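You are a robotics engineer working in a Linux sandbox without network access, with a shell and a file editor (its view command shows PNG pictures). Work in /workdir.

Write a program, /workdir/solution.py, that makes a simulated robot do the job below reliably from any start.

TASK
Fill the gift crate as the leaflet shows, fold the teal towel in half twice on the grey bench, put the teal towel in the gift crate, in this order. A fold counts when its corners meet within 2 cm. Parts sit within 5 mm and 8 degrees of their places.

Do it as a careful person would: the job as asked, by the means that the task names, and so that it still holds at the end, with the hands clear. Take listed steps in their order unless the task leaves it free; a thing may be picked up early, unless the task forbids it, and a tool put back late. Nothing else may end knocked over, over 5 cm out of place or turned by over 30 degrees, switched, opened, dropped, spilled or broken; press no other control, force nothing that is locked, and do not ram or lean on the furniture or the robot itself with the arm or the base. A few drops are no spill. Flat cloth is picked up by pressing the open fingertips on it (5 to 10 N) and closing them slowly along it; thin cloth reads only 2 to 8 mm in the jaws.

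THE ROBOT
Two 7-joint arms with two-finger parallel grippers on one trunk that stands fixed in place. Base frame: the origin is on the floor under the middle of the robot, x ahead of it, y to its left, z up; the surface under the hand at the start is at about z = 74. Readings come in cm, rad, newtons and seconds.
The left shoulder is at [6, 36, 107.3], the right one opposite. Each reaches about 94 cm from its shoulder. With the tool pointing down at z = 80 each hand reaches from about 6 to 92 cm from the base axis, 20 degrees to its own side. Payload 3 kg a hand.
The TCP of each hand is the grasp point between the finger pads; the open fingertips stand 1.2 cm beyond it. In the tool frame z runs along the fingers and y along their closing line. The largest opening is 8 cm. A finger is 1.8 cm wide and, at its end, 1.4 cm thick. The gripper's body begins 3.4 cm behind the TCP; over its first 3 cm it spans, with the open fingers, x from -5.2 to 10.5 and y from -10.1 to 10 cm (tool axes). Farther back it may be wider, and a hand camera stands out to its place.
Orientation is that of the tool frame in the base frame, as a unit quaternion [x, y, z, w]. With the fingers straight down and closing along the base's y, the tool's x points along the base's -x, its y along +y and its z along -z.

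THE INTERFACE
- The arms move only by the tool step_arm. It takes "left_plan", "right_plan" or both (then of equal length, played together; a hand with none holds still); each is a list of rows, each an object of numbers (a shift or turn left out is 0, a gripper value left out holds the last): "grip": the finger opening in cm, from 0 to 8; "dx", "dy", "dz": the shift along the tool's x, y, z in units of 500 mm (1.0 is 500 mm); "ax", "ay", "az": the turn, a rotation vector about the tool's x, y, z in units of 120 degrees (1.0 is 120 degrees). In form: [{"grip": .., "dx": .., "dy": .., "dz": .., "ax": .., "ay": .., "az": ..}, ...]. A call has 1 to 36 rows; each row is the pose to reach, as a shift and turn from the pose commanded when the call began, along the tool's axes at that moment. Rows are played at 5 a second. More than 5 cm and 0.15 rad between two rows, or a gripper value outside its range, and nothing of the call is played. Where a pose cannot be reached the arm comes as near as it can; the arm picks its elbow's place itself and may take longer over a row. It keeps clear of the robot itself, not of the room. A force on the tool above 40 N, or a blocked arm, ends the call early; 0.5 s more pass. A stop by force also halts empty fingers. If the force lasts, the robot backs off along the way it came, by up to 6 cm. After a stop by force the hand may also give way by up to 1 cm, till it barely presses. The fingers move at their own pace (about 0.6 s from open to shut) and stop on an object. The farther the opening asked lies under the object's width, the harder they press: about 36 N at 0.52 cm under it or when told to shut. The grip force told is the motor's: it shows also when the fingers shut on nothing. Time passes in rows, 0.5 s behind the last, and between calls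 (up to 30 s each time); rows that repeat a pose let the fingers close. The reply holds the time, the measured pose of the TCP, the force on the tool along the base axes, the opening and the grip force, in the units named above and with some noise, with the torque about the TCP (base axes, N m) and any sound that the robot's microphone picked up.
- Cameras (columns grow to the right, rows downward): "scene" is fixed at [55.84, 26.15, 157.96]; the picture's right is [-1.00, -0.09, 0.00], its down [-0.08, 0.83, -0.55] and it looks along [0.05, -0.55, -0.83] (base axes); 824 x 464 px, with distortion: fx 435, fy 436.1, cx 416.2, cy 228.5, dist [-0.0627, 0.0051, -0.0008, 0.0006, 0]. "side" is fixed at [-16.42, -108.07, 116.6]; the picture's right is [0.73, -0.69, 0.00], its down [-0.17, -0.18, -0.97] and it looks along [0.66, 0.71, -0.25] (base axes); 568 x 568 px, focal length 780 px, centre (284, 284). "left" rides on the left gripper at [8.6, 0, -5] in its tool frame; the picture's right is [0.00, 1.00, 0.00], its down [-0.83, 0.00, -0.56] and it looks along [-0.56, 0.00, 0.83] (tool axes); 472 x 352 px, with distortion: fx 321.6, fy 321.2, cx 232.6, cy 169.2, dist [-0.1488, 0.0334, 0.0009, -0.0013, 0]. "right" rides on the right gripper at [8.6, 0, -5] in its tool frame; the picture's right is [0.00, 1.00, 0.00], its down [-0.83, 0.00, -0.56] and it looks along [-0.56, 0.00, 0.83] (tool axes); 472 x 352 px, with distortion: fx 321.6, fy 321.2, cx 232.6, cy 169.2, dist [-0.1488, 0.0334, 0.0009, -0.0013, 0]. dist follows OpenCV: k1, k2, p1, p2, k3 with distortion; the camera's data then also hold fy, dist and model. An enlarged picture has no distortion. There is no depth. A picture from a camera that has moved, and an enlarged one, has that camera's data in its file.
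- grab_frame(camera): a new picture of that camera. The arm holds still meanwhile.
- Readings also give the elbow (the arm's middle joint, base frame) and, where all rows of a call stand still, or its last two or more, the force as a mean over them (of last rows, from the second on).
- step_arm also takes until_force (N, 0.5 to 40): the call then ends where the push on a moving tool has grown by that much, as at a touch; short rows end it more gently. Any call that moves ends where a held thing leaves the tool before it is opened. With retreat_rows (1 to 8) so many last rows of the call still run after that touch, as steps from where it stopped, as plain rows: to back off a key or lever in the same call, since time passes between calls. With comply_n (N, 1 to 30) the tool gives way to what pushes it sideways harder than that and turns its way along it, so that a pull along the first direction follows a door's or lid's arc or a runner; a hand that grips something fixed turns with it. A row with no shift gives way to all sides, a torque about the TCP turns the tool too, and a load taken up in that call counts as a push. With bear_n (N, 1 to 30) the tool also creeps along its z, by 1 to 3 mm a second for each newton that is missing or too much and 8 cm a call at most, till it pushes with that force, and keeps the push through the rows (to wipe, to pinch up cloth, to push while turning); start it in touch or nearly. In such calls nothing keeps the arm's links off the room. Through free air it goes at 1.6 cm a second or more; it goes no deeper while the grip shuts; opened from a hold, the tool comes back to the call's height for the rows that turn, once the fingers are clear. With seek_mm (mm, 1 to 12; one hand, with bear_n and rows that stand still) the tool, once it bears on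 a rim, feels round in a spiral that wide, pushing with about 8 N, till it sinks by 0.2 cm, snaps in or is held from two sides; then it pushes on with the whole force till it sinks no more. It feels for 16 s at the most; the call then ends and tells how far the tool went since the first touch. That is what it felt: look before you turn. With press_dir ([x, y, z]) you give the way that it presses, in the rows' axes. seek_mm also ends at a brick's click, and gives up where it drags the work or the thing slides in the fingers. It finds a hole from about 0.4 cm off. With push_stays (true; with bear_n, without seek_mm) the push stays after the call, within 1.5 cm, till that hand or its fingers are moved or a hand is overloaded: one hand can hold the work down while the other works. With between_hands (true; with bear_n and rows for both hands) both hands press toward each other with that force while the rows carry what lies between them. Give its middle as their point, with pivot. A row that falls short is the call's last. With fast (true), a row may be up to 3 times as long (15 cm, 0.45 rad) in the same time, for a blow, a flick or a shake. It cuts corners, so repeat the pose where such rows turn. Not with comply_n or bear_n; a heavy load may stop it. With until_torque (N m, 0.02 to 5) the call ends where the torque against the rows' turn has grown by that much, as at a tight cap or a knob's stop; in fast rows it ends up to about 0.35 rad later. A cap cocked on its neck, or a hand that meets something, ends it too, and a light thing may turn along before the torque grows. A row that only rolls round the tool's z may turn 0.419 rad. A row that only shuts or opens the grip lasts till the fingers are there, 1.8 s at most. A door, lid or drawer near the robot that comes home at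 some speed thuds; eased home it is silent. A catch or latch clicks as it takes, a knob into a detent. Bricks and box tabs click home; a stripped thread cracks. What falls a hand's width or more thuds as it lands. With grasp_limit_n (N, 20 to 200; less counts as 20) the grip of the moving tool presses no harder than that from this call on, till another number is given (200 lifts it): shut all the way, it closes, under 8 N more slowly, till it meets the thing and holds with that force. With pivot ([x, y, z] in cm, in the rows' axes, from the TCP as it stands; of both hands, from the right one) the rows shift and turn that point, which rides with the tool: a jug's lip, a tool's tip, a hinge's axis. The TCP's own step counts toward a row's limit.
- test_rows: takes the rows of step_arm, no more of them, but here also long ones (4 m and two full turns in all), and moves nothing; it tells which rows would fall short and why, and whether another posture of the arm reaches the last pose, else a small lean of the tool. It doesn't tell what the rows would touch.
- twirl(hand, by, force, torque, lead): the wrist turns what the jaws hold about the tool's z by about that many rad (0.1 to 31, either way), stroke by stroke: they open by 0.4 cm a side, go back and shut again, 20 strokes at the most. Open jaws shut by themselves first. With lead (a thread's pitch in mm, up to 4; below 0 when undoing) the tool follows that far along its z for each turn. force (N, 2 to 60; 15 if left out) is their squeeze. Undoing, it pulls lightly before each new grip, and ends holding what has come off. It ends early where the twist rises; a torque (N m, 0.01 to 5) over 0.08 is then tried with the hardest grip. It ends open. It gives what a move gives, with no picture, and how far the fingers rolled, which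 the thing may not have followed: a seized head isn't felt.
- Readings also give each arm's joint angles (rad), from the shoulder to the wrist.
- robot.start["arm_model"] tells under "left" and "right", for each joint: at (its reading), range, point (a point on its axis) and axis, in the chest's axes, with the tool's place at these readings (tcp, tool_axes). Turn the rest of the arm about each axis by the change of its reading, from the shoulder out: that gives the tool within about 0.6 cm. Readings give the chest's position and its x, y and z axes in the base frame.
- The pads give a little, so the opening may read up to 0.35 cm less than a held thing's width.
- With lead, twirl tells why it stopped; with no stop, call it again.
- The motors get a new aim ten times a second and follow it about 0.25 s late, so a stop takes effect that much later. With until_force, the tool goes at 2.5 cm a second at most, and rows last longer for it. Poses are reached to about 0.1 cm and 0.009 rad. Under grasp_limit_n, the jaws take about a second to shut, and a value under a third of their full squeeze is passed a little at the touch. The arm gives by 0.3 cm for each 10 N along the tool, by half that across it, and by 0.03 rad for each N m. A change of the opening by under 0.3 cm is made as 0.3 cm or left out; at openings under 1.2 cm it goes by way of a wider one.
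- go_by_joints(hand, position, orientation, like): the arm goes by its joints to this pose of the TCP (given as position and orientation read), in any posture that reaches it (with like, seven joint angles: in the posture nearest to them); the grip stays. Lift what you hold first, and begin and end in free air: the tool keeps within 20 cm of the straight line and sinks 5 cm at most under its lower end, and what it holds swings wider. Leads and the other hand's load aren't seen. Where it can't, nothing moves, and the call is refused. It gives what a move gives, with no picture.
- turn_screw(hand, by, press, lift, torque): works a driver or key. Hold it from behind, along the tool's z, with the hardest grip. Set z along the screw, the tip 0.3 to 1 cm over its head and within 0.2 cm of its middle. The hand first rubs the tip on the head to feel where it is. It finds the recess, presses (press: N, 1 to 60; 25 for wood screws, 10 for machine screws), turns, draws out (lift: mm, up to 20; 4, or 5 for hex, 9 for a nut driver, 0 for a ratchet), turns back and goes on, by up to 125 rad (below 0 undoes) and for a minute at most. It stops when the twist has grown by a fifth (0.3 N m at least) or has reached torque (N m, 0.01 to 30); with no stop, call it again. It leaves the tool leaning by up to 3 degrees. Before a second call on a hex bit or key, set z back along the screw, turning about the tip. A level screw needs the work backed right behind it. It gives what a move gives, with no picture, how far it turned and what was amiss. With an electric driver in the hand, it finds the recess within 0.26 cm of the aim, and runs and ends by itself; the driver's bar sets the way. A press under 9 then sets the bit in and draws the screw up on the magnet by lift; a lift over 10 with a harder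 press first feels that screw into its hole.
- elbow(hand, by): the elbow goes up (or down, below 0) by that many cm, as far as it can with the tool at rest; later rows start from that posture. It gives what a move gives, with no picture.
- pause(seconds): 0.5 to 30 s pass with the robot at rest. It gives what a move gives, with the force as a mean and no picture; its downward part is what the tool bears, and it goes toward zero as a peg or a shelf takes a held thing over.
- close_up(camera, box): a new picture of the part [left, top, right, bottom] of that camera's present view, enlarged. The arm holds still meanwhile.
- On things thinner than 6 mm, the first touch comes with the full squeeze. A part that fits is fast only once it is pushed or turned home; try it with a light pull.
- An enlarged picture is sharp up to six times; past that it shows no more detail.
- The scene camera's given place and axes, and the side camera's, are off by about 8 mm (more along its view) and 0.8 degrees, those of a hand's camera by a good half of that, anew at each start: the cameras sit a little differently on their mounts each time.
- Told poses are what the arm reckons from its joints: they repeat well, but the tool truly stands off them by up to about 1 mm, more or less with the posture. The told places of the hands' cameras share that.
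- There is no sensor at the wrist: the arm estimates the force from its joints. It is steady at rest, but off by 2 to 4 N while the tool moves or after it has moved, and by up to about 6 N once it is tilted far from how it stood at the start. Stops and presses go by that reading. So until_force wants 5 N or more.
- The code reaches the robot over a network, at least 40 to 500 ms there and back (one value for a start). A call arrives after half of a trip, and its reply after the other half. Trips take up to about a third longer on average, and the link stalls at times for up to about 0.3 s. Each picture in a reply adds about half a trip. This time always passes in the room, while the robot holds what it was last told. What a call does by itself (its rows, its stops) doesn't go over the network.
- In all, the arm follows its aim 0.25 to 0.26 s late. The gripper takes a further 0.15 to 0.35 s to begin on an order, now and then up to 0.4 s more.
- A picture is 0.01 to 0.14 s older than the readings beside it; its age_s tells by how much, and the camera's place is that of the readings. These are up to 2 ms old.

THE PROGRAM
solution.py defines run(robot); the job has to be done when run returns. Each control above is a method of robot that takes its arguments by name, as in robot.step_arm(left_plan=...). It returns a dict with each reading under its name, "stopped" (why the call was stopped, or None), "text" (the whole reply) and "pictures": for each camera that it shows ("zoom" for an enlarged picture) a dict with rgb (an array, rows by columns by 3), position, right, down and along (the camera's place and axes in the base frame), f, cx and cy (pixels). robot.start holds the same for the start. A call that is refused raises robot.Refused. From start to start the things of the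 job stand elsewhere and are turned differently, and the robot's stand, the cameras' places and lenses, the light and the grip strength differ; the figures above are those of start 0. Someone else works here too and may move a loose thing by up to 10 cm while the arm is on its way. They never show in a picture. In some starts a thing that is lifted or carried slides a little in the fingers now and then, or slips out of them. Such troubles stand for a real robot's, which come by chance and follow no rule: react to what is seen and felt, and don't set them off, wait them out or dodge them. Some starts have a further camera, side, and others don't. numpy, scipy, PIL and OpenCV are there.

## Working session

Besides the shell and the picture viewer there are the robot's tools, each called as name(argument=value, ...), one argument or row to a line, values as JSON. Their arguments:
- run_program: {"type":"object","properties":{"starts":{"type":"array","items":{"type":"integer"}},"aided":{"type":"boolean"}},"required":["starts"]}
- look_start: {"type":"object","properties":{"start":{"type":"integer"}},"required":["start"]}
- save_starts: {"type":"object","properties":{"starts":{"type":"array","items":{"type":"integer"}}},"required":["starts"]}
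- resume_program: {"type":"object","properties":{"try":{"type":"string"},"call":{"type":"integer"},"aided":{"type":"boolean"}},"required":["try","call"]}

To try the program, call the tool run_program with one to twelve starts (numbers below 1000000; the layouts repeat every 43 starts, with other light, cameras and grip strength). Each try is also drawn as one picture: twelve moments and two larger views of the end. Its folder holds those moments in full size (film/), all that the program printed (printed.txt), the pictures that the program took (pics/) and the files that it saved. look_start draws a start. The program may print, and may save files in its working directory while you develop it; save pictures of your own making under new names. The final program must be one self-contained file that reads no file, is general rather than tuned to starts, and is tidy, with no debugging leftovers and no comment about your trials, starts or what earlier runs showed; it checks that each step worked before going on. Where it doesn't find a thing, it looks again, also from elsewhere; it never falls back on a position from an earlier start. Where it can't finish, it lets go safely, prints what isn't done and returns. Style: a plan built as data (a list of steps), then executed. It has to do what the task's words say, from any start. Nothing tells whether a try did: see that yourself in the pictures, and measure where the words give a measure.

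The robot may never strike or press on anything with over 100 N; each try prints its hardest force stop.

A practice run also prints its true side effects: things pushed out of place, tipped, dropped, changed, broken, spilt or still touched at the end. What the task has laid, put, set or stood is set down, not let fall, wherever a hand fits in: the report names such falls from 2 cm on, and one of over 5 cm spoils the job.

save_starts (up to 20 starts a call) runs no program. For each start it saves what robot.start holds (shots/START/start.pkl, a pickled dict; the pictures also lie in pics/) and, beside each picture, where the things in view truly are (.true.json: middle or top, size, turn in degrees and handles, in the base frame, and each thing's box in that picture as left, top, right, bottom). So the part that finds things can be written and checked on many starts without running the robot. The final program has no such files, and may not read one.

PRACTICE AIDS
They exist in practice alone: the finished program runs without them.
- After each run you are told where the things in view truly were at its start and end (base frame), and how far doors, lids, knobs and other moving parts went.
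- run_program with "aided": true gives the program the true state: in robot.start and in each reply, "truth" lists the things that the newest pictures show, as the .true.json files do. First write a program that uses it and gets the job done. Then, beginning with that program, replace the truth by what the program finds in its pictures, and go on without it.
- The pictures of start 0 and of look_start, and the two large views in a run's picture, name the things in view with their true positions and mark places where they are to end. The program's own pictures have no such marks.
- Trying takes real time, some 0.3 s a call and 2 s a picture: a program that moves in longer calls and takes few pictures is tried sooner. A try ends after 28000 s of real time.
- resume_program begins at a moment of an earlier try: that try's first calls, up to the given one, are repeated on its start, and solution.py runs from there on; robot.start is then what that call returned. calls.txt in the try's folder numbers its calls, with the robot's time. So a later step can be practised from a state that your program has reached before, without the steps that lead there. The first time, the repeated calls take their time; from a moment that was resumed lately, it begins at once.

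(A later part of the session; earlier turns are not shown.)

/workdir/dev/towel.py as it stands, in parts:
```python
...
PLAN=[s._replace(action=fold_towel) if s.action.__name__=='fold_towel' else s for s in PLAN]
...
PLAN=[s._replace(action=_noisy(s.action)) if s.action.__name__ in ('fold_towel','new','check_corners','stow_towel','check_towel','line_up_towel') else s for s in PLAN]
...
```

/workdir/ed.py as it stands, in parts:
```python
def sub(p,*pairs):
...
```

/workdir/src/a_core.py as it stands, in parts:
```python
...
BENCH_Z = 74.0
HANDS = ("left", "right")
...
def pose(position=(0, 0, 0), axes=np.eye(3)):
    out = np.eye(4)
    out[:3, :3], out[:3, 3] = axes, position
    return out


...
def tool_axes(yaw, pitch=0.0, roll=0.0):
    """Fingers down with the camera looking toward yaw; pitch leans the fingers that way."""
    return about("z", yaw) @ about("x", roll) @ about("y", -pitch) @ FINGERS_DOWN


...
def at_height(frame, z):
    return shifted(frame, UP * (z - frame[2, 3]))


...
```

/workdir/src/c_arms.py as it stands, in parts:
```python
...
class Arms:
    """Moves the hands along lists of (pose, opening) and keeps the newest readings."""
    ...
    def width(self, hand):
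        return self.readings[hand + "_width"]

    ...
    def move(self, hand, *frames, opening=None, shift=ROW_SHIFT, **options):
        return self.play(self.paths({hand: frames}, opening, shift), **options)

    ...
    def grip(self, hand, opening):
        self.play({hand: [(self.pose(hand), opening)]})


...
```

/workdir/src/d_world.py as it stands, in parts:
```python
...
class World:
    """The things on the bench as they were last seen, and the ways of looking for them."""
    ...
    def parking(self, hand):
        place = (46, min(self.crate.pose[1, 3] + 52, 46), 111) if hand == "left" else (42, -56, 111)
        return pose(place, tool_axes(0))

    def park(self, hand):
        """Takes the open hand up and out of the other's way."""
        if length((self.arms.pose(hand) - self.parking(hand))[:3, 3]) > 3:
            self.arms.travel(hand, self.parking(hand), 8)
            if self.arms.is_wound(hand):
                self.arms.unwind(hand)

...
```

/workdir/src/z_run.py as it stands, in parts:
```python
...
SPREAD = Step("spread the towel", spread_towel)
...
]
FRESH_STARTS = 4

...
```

```bash
cd /workdir && cat src/e_pack.py
```

```text
# ---------------------------------------------------------------- planning grasps

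Grip = namedtuple("Grip", "width holds costs")                  # holds: tool poses in the part's frame
Station = namedtuple("Station", "frames costs extra_opening")   # poses that the part may have
Move = namedtuple("Move", "cost width hold start goal direct", defaults=[None] * 5)
PICK_PLAY, RELEASE_PLAY = 1.2, 0.7          # how much wider than the part the fingers open
DROPS = (0.0, 0.4, 0.8, 1.15)               # where the fingers do not fit, the pocket guides the last bit
MOST_LEAN = 62.0


class Relief:
    """The heights of the things on the bench, widened by several margins."""

    CELL, SPAN, MARGINS = 0.15, 51.0, (1, 3, 6, 40)

    def __init__(self, world, but, aside=-12):
        bodies, centre = [*world.bodies(but), world.leaflet()], apply(world.bench(), (0, aside, 0))
        self.corner = centre[:2] - self.SPAN
        steps = np.arange(0, 2 * self.SPAN, self.CELL)
        grid = np.stack(np.meshgrid(steps, steps, [BENCH_Z], indexing="ij"), -1).reshape(-1, 3) + (*self.corner, 0)
        eye = np.append(centre[:2], 1e5)
        rays = unit(grid - eye)
        heights = (eye[2] + cast(bodies, eye, rays)[0] * rays[:, 2]).reshape(len(steps), -1).astype(np.float32)
        kernels = [cv2.getStructuringElement(cv2.MORPH_ELLIPSE, (2 * m + 1, 2 * m + 1)) for m in self.MARGINS]
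        self.maps = np.array([cv2.dilate(heights, kernel) for kernel in kernels])

    def gaps(self, points, margin):
        """How high the points are above the map with this number."""
        cells = np.clip((points[..., :2] - self.corner) / self.CELL + 0.5, 0, self.maps.shape[1] - 1).astype(np.int32)
        return points[..., 2] - self.maps[margin][cells[..., 0], cells[..., 1]]

    def crowding(self, tools, opening):
        """The cost of how near the hand comes to things at the tool poses."""
        skin = hand_skin(opening)
        points, finger = apply_each(tools, skin), skin[:, 2] > -3.39
        near = self.gaps(points, 1)
        blocked = np.minimum(self.gaps(points[:, finger], 0).min(1), near[:, ~finger].min(1)) < -0.02
        return np.where(blocked, np.inf, 1.0 * (near.min(1) < 0.25) + 0.4 * (self.gaps(points, 2).min(1) < 0.55))


def faces_of(part):
    """The pairs of faces that the pads can press: frame (closing along y), width, half sizes, cost."""
    (thick, wide, _), tall = part.half, part.height / 2
    if len(part.solids) > 1:
        return [(pose(UP * 3.3), 3.2, 0.25, 3.1, 0.0), (pose(UP * 8.0), 2.2, 0.25, 0.8, 0.3)]
    middle = pose(UP * tall)
    if part.round:
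        faces, end = [(middle, 2 * wide, 0.25, tall, 0.0)], (0.8 * wide, 0.8 * wide)
    else:
        faces, end = [(middle, 2 * wide, thick, tall, 0.25 * (thick > 0.5)),
                      (middle @ pose(axes=about("z", 90)), 2 * thick, wide, tall, 1.0 * (thick < 0.5))], (thick, wide)
    if part.height < 7:
        faces += [(middle @ pose(axes=about("x", way)), part.height, *end, 0.0) for way in (-90, 90)]
    return faces


@lru_cache(None)
def grips_of(name):
    """All ways to have the part between the pads; deep holds with much contact are cheap."""
    pad = np.array(list(product(np.linspace(-0.9, 0.9, 13), [0], np.linspace(-0.8, TIP, 14))))
    grips = []
    for frame, width, across, along, cost in faces_of(Body(name, PARTS[name].solids)):
        sideways = [u * side for u in (0.35, 0.7, 1.05, 1.35, 2.0) for side in (-1, 1) if u < across + 1.25]
        holds, costs = [], []
        for pitch, u in product(range(-180, 180, 9), [0.0, *sideways]):
            ring = np.array([pose((u, 0, v), tool_axes(0, pitch)) for v in np.arange(along + 0.3, -along - 0.4, -0.3)])
            x, _, z = np.moveaxis(apply_each(ring, pad), -1, 0)
            touch = (np.abs(x) <= across) & (np.abs(z) <= along)
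            depth = np.minimum(along - np.where(touch, z, 9).min(1), along + np.where(touch, z, -9).max(1))
            contact = touch.mean(1) / min(1, across / 0.9)
            firm = (contact > 0.08) & (depth > min(0.9, along))
            if PARTS[name].solids[0].round:
                beside = np.abs(z) <= along
                firm &= (np.where(beside, x, 9).min(1) < -0.5) & (np.where(beside, x, -9).max(1) > 0.5)
            total = cost + 0.5 * np.maximum(3 - depth, 0) ** 2 + 0.15 * np.maximum(4.3 - depth, 0) + 0.4 * abs(u)
            holds.append(frame @ ring[firm])
            costs.append((total + 3 * np.maximum(0.6 - contact, 0))[firm])
        grips.append(Grip(width, np.vstack(holds), np.concatenate(costs)))
    return grips


def posture_costs(world, relief, tools):
    """The cost of leaning, twisting and stretching the arm for the tool poses."""
    hand, costs = world.packer, np.full(tools.shape[:-2], np.inf)
    usable = (-tools[..., 2, 2] > np.cos(np.radians(MOST_LEAN))) & (np.abs(tools[..., 2, 1]) < 0.4)
    tools = tools[usable]
    lean = np.degrees(np.arccos(np.clip(-tools[:, 2, 2], -1, 1)))
    spare = np.minimum(spare_reach(hand, tools), spare_reach(hand, pose(UP * 9) @ tools))
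    cost = (lean / 55) ** 2 + lean / 120 + (twist(hand, tools) / 150) ** 2 + np.maximum(2 - spare, 0) / 3
    cost += 5 * np.abs(tools[:, 2, 1])
    for miss in world.misses:
        off = np.abs(tools - miss)
        cost += 2.0 * (off[:, :3, :3].max((1, 2)) < 0.25) * (off[:, :3, 3].max(1) < 2.5)
    costs[usable] = np.where((spare > 0.6) & (relief.gaps(wrist(hand, tools), 3) > 7.5), cost, np.inf)
    return costs


def cheapest_move(world, relief, part, grips, stations):
    """The hold that serves all the stations best, with the part's pose at the first and the last."""
    best, shape = Move(np.inf), part.at(np.eye(4))
    sway = max(length(station.frames[0, :2, 2]) for station in stations)
    for grip in grips:
        level = np.all([np.abs(grip.holds[:, :3, 1] @ s.frames[:, 2, :3].T).min(1) < 0.4 for s in stations], axis=0)
        holds = grip.holds[level]
        prices = grip.costs[level] + 0.4 * sway * np.abs(holds[:, 2, 3] - part.height / 2)
        tables = [posture_costs(world, relief, s.frames @ holds[:, None]) + s.costs for s in stations]
        bounds = prices + sum(table.min(1) for table in tables)
        skin = hand_skin(grip.width + 0.55)
        skin = skin[(np.abs(skin[:, 1]) < 5) & (skin[:, 2] > -11)]
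        order = np.argsort(bounds)
        for batch in np.array_split(order, len(order) // 16 + 1):
            batch = batch[bounds[batch] < best.cost - 0.02]
            if not len(batch):
                break
            fits = shape.distance(apply_each(holds[batch], skin)).min(1) > 0.25
            totals, choices = np.where(fits | (len(stations) == 1 == len(holds)), prices[batch], np.inf), []
            for station, table in zip(stations, tables):
                costs = table[batch]
                row, column = np.nonzero(costs + totals[:, None] < best.cost)
                opening = min(8.0, grip.width + station.extra_opening)
                costs[row, column] += relief.crowding(station.frames[column] @ holds[batch][row], opening)
                totals = totals + costs.min(1)
                choices.append(station.frames[costs.argmin(1)])
            k = totals.argmin()
            if totals[k] < best.cost:
                best = Move(totals[k], grip.width, holds[batch][k], choices[0][k], choices[-1][k])
    return best


def like_poses(part, frame):
    """The poses in which the part looks the same."""
    if part.round and 1 < tilt_of(frame) < 179:
        level = unit(np.cross(UP, frame[:3, 2]))
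        frame = pose(frame[:3, 3], np.column_stack([np.cross(level, frame[:3, 2]), level, frame[:3, 2]]))
    return [frame @ pose(axes=about("z", turn)) for turn in range(0, 360, 15 if part.round else 180)]


def resting_places(world, relief, part):
    """Free spots near the part where it can be set down and taken anew: standing, and lying with room to lean over it."""
    bench = world.bench()
    spots = [apply(bench, (x, y, 0)) for x, y in product((-12, -7, -2, 3), (-48, -42, -36, -30, -24, -18, 18))]
    spots = [spot for spot in spots if relief.gaps(spot, 3) > -0.1]
    spots.sort(key=lambda spot: length(spot - part.middle) + 30 * (apply(invert(bench), spot)[1] > 0))
    bay = apply(world.crate.pose, (*BAY.mean(0), CRATE_FLOOR))
    upright = [(standing(spot, spot[2], yaw_of(world.crate.pose) + turn), 1.5)
               for spot, turn in product([*spots[:2], bay], range(0, 360, 30)) if relief.gaps(spot, 3) > -0.1]
    ways = [(spot, azimuth(world.packer, spot) + turn) for spot, turn in product(spots, (-40, 40, -20, 20, -60, 60))]
    retakes = np.array([pose(spot + UP * 2.3 + 2 * np.append(heading(way), 0), tool_axes(way, -48)) for spot, way in ways])
    room = posture_costs(world, relief, retakes) + relief.crowding(retakes, 7.0) if ways else []
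    lying = []
    for (spot, way), side in product([way for way, cost in zip(ways, room) if cost < 2.5][:12], range(4)):
        axes = about("z", way) @ about("y", 90) @ about("z", 90 * side)
        if part.half[0] > 0.5 or side % 2 == 0:
            lying.append((pose(spot + UP * part.half[side % 2], axes) @ pose(-UP * part.height / 2),
                          9 + abs(abs(way - azimuth(world.packer, spot)) - 40) / 20))
    return [Station(np.array([frame for frame, _ in places]),
                    np.array([cost + length(frame[:3, 3] - part.middle) / 40 for frame, cost in places]), PICK_PLAY)
            for places in (upright, lying) if places]


def plan_move(world, relief, part, held=None, may_seat=True):
    """The part's next move: straight into its place, or to a spot where it can be taken better.

    If it is held already, held is its grip.
    """
    grips = [held] if held else grips_of(part.name)
    here = [] if held else [Station(np.array(like_poses(part, part.pose)), 0.0, PICK_PLAY)]
    seats = like_poses(part, world.seat(part))
    there = Station(np.array([shifted(seat, UP * drop) for drop in DROPS for seat in seats]),
                    1.5 * np.repeat(DROPS, len(seats)), RELEASE_PLAY)
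    move = cheapest_move(world, relief, part, grips * may_seat, [*here, there])._replace(direct=True)
    if move.cost > 3:
        last_move = min(cheapest_move(world, relief, part, grips_of(part.name), [there]).cost, 20)
        for spots in resting_places(world, relief, part):
            spots = spots._replace(costs=spots.costs + last_move)
            if move.cost > spots.costs.min() + 0.3:
                detour = cheapest_move(world, relief, part, grips, [*here, spots])._replace(direct=False)
                move = min(move, detour, key=lambda option: option.cost)
    return move


def low_route(world, relief, part, hold, goal):
    """Tool poses that take the held part to above the goal, as low as the things on the way allow."""
    hand, start = world.packer, world.arms.pose(world.packer)
    load = apply(invert(hold), skin_of(part.name)[0])
    count = max(2, row_count(hand, start, goal, 1.5, ROW_TURN))
    straight = np.array([start, *between(hand, start, goal, count)])
    way = np.append((goal - start)[:2, 3], 0)
    routes = []
    for bulge in (0, -0.2, 0.2, -0.4, 0.4):
        tools = straight.copy()
        tools[:, :3, 3] += np.outer(np.sin(np.linspace(0, np.pi, count + 1)), np.cross(UP, way)) * bulge
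        tools[:, 2, 3] += np.maximum(1.8 - relief.gaps(apply_each(tools, load), 2).min(1),
                                     1.0 - relief.gaps(apply_each(tools, hand_skin(8.0)), 2).min(1))
        z = np.maximum.reduce([np.pad(tools[:, 2, 3], 1, "edge")[k:k + count + 1] for k in range(3)])
        tools[:, 2, 3] = np.minimum(np.maximum.accumulate(z), np.maximum.accumulate(z[::-1])[::-1])
        short = np.maximum(0.5 - spare_reach(hand, tools).min(), 0)
        routes.append((tools[:, 2, 3].mean() + 4 * abs(bulge) + 50 * short, tools))
    tools = min(routes, key=lambda route: route[0])[1]
    return [*tools[:-1:2], tools[-1]]


# ---------------------------------------------------------------- filling the crate

LOOK_HEIGHT = 8.0                           # above the grasp, where the part is in mid picture
POCKET_DEPTH = 2.2


def likeliest(world, part, view, frames):
    """The pose, among many, whose colours the picture bears out best."""
    frames = np.array(frames)
    return frames[Evidence(view, part, world.bodies(part)).score(frames[:, :3, :3], frames[:, :3, 3])[0].argmax()]


def best_fit(world, part, view, starts, weights, pivot=None):
    """Aligns the part from several poses, of which the first is favoured; returns the share and the pose."""
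    fits = []
    for start in starts:
        trial = part.at(start)
        share = align(trial, [view], world.bodies(part), weights, (1.0, 0.5, 0.3, 0.2), pivot=pivot)
        fits.append((share - 0.06 * bool(fits), trial.pose))
    return max(fits, key=lambda fit: fit[0])


def pick_up(world, part, move):
    """Takes the part; returns its hold, or None."""
    arms, hand = world.arms, world.packer
    opening, part.pose = min(8.0, move.width + PICK_PLAY), move.start
    tools = [part.pose @ move.hold, move.goal @ move.hold]
    if not arms.travel(hand, shifted(tools[0], UP * LOOK_HEIGHT), opening):
        world.misses.append(tools[0])
        return None
    just_found, world.just_found = world.just_found is part, None
    if not world.confirm(part, [world.look(hand)]) and not just_found:
        world.locate(part)
        return None
    tools[0] = part.pose @ move.hold
    way = [tools[0], shifted(tools[0], UP * 6), shifted(tools[1], UP * 6), tools[1]]
    for tool, frames in zip(tools, (way[:1], way)):
        if not arms.can_reach({hand: frames}):
            world.misses.append(tool)
            return None
    back = unit(UP - tools[0][2, 1] * tools[0][:3, 1])
    if not arms.move(hand, shifted(tools[0], back * 5)):
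        arms.move(hand, tools[0], shift=1.0, until_force=10)
    if length((arms.pose(hand) - tools[0])[:3, 3]) < 0.5:
        arms.grip(hand, 0)
        if abs(arms.width(hand) - move.width) < 0.5:
            return invert(part.pose) @ pose(arms.pose(hand)[:3, 3], tools[0][:3, :3])
    world.misses.append(tools[0])
    let_go(world, opening)
    world.locate(part)
    return None


def let_go(world, opening):
    arms, hand = world.arms, world.packer
    tool = arms.pose(hand)
    back = unit(UP - tool[2, 1] * tool[:3, 1])
    arms.grip(hand, min(8.0, opening))
    arms.move(hand, shifted(tool, back * 3), shifted(tool, back * 3 + UP * 6), shift=2.0)


def measure_hold(world, part, hold, view):
    """The hold after the part may have slid or tipped in the fingers."""
    tool = world.arms.pose(world.packer)
    expected, axes = tool @ invert(hold), np.kron(np.eye(2), tool[:3, :3])

    def tipped(pitch, roll, slide):
        return tool @ pose(axes=about("y", pitch) @ about("x", roll)) @ invert(tool) @ shifted(expected, -UP * slide)

    def weights(*spread):
        return axes @ np.diag(np.array(spread) ** -2.0) @ axes.T

    share, frame = best_fit(world, part, view, [expected], weights(0.2, 0.05, 0.4, 0.01, 0.02, 0.005), tool[:3, 3])
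    guess = likeliest(world, part, view, [tipped(*change) for change in product(
        range(-24, 25, 6), range(-15, 16, 5), np.arange(0, 3.3, 0.4))])
    starts = [guess] + [tipped(pitch, roll, 0.6) for pitch, roll in ((0, 0), (-12, 0), (12, 0), (0, -9), (0, 9))]
    loose = best_fit(world, part, view, starts, weights(0.3, 0.15, 0.6, 0.08, 0.08, 0.01), tool[:3, 3])
    if loose[0] > max(share + 0.04, 0.5):
        share, frame = loose
    part.pose = frame if share > 0.4 else expected
    return invert(part.pose) @ tool


def bring(world, relief, part, move, hold):
    """Carries the part to its goal and lowers it there. Returns the move as made, or None if the part is lost."""
    arms, hand, tries = world.arms, world.packer, 0

    def landing():
        goal = move.goal
        if move.direct:
            goal = min(like_poses(part, world.seat(part)), key=lambda seat: length((seat - move.goal)[:3, 0]))
        return goal @ hold

    def held():
        part.pose = arms.pose(hand) @ invert(hold)
        return arms.width(hand) > min(move.width - 1.3, 1.5)

    for _ in range(6):
        route = low_route(world, relief, part, hold, landing())
        route.append(at_height(landing(), max(route[-1][2, 3], landing()[2, 3] + 2.3 + POCKET_DEPTH * move.direct)))
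        rise = min(route[0][2, 3], arms.pose(hand)[2, 3] + 4)
        stopped = arms.move(hand, at_height(arms.pose(hand), rise), shift=1.5) or arms.move(hand, *route, shift=3.2)
        if not held():
            return None
        view, planned = world.look(hand), move.hold
        hold = measure_hold(world, part, hold, view)
        replan = np.abs(hold - planned)[:3, :3].max() > 0.1 or length((hold - planned)[:3, 3]) > 1.0 or tries == 2
        if move.direct and not stopped and not world.follow_crate([view]) and not tries:
            world.relocate_crate(hand)
            relief, replan, tries = Relief(world, part), True, 1
        if replan:
            grip = Grip(round(arms.width(hand) + 0.1, 1), hold[None], np.zeros(1))
            change = plan_move(world, relief, part, grip, tries < 2)
            move, tries = (move._replace(hold=hold) if change.hold is None else change), tries + (tries == 2)
        if replan or stopped:
            continue
        drop = (move.goal[2, 3] - world.seat(part)[2, 3]) * move.direct
        arms.move(hand, at_height(landing(), arms.pose(hand)[2, 3]))
        arms.move(hand, shifted(landing(), UP * (drop if drop > 0.1 else -1.0)), shift=0.5, until_force=8)
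        if held() and move.direct and 1.45 < arms.pose(hand)[2, 3] - landing()[2, 3] < 2.6:
            arms.call("step_arm", **{hand + "_plan": [{}] * 3}, bear_n=10, seek_mm=4,
                      press_dir=(-arms.pose(hand)[2, :3]).tolist())
        if not held():
            return None
        if not move.direct or arms.pose(hand)[2, 3] - landing()[2, 3] < 1.45:
            return move
        tries += 1
    arms.move(hand, shifted(arms.pose(hand), -UP * 8), shift=0.5, until_force=8)
    return None


def came_to_rest(world, part, move):
    """Looks whether the part that was just let go stays where it was put."""
    view = world.look(world.packer)
    part.pose = world.seat(part) if move.direct else move.goal
    if move.direct:
        higher = likeliest(world, part, view, [shifted(part.pose, UP * z) for z in np.arange(0, 3, 0.2)])
        _, frame = best_fit(world, part, view, [part.pose, higher], freedom(part.pose, 0.1, 0.4, turn=0.05))
        if frame[2, 3] > part.pose[2, 3] + 0.6:
            return False
    if not world.confirm(part, [view]):
        return False
    world.note(part)
    return move.direct == (part.name in world.packed)


def pack(world, name):
    """Moves the part until it is seen in its place."""
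    part, world.misses = world.parts[name], []
    for _ in range(12):
        if name in world.packed:
            return
        relief = Relief(world, part)
        move = plan_move(world, relief, part)
        if move.hold is None:
            raise Failed(f"the {name} cannot be taken where it lies")
        hold = pick_up(world, part, move)
        if hold is not None:
            made = bring(world, relief, part, move, hold)
            let_go(world, move.width + (PICK_PLAY if made and not made.direct else RELEASE_PLAY))
            if not made or not came_to_rest(world, part, made):
                world.locate(part)
    raise Failed(f"the {name} does not go into its place")


def check_packing(world):
    """Looks at the filled crate from three sides and puts right what does not sit in its place."""
    for _ in range(3):
        views = world.look_around(world.packer, apply(world.crate.pose, (10, 0, 4)), 30, (-65, 0, 65), -10)
        if not world.follow_crate(views):
            world.relocate_crate(world.packer)
            continue
        for part in world.parts.values():
            seen = part.at(part.pose)
            if world.settle(seen, views) < 0.35 or not world.is_seated(seen):
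                world.locate(part)
        if len(world.packed) == len(PARTS):
            return
        for name in PARTS:
            pack(world, name)
    raise Failed("the parts do not all sit in their places")
```

```bash
cd /workdir && cat > t_a.py <<'E'
from ed import sub
sub('src/z_run.py',(('FRESH_STARTS = 4',None),'''FRESH_STARTS = 6                            # how often a spoiled fold is spread out and begun again


def execute(world, plan):
    """Does the steps in their order; returns what went wrong and the steps that are not done."""
    number, restarts, flaws = 0, 0, []
    while number < len(plan):
        try:
            plan[number].action(world, *plan[number].arguments)
        except (Spoiled, Failed, world.arms.robot.Refused) as trouble:
            if isinstance(trouble, Spoiled) and restarts < FRESH_STARTS:
                number, restarts = plan.index(SPREAD), restarts + 1
                continue
            flaws.append(str(trouble))
            if not isinstance(trouble, Inexact):
                break
        number += 1
    return flaws, plan[number:]


def clear_hands(world):
    """Sets down whatever the hands still hold, and takes them out of the way."""
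    arms = world.arms
    for hand in HANDS:
        if arms.readings[hand + "_finger_force"] > 5:
            arms.move(hand, at_height(arms.pose(hand), BENCH_Z + 2), shift=0.8, until_force=8)
            arms.grip(hand, min(arms.width(hand) + 2, 8))
    for hand in HANDS:
        world.park(hand)


def run(robot):
    world = World(Arms(robot))
    try:
        flaws, undone = execute(world, PLAN)
    finally:
        clear_hands(world)
    for flaw in flaws:
        print(f"Trouble: {flaw}.")
    print("Not done: " + "; ".join(step.goal for step in undone) if undone else "All steps were carried out.")
'''))
sub('src/d_world.py',('''        place = (46, min(self.crate.pose[1, 3] + 52, 46), 111) if hand == "left" else (42, -56, 111)
        return pose(place, tool_axes(0))''','''        left = 46 if self.crate.pose is None else min(self.crate.pose[1, 3] + 52, 46)
        return pose((46, left, 111) if hand == "left" else (42, -56, 111), tool_axes(0))'''))
E
python t_a.py; ./build.sh dev/hook.py dev/towel.py; cat mk.sh; (time ./mk.sh 200 0 17) 2>&1 | grep -v "^ \|q3" | grep -iE "error|Trace|line |Trouble|done|carried|real|SPOILED" | head -20; cat tt.sh; cat res.py | head -30
```

```text
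#!/bin/bash
# mk.sh LINES start...
n=$1; shift
for s in "$@"; do (mkdir -p /tmp/m$s/v; cd /tmp/m$s; OMP_NUM_THREADS=1 timeout 550 python /workdir/mock.py $s 2>&1 | grep -v cloth | tail -n 3 | cut -c1-200; grep -v -e 'sheet err' -e RESULT -e stock -e sight trace.txt | cut -d' ' -f2- | sed 's/open.*//' | cut -c1-130 | head -$n )  > /tmp/m$s.out & done; wait
for s in "$@"; do echo == $s; cat /tmp/m$s.out; done
Trouble: the towel does not come flat.
Not done: spread the towel; fold the towel in half; fold it in half again; push the towel to the crate's side; check that its corners meet; put the towel in the crate; check that it lies inside; check
SPOILED the towel's corners lie 2.1 cm apart
Trouble: the towel does not come flat.
Not done: spread the towel; fold the towel in half; fold it in half again; push the towel to the crate's side; check that its corners meet; put the towel in the crate; check that it lies inside; check
SPOILED the towel's corners lie 2.3 cm apart
real	2m14.454s
#!/bin/bash
# tt.sh RUN : compact towel traces
for d in /workdir/runs/$1*; do echo "== $(basename $d)"; grep -v -e 'stock' -e RELOC -e 'sheet err' -e '^.*end$' -e "SHORT \[\]" $d/trace.txt | cut -d' ' -f2- | sed -e 's/see L/L/; s/area //; s/ gap.*LOG /#/; s/RESULT //' -e "s/[][(),']//g; s/left/l/g; s/right/r/g; s/  */ /g" | grep -e "${2:-.}" | cut -c1-${3:-95} | tr '\n' ';' | cut -c1-${4:-1500}; echo; done
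"""res.py RUN: fold accuracy table"""
import sys,glob,re
for d in sorted(glob.glob('runs/%s*'%sys.argv[1]),key=lambda d:(d[:8],int(d.split('start')[1]))):
    T=[l.split(' ',1)[1] for l in open(d+'/trace.txt') if '|' in l[:5]]
    N=lambda l:[float(x) for x in re.findall(r'-?\d+\.?\d*',l)]
    f=lambda v:' '.join('%.1f'%x for x in v)
    out=[d.split('start')[1]+':']; last=''; lifts=0
    for l in T:
        if l.startswith('TURN'): out.append('T'+l.split()[1])
        if l.startswith('stretch'): lifts+=1
        if l.startswith('pinch'): last='/'.join(re.findall(r"', (\d\.\d+)",l))
        if l.startswith('land') and '-l' in sys.argv: v=N(l); out.append('land '+f(v[0:8:2])+' > '+f(v[8:16:2]))
        if 'RESULT fold1' in l: v=N(l)[1:]; out.append('n%d w%s F1 %s z%s'%(lifts,last,f(v[:4]),f([v[5]-74,v[7]-74])))
        if 'RESULT fold2' in l or 'RESULT crate' in l: v=N(l.split('max')[1]); out.append('w%s %s h%.1f %s z%.1f'%(last,'F2' if 'fold2' in l else 'CR',v[1],f(v[2:8]),v[11]-v[8]))
        if l.startswith('see L2') or l.startswith('see L4'): v=N(l); out.append('(%s)'%f(v[2:4]))
    print(' | '.join(out))
```

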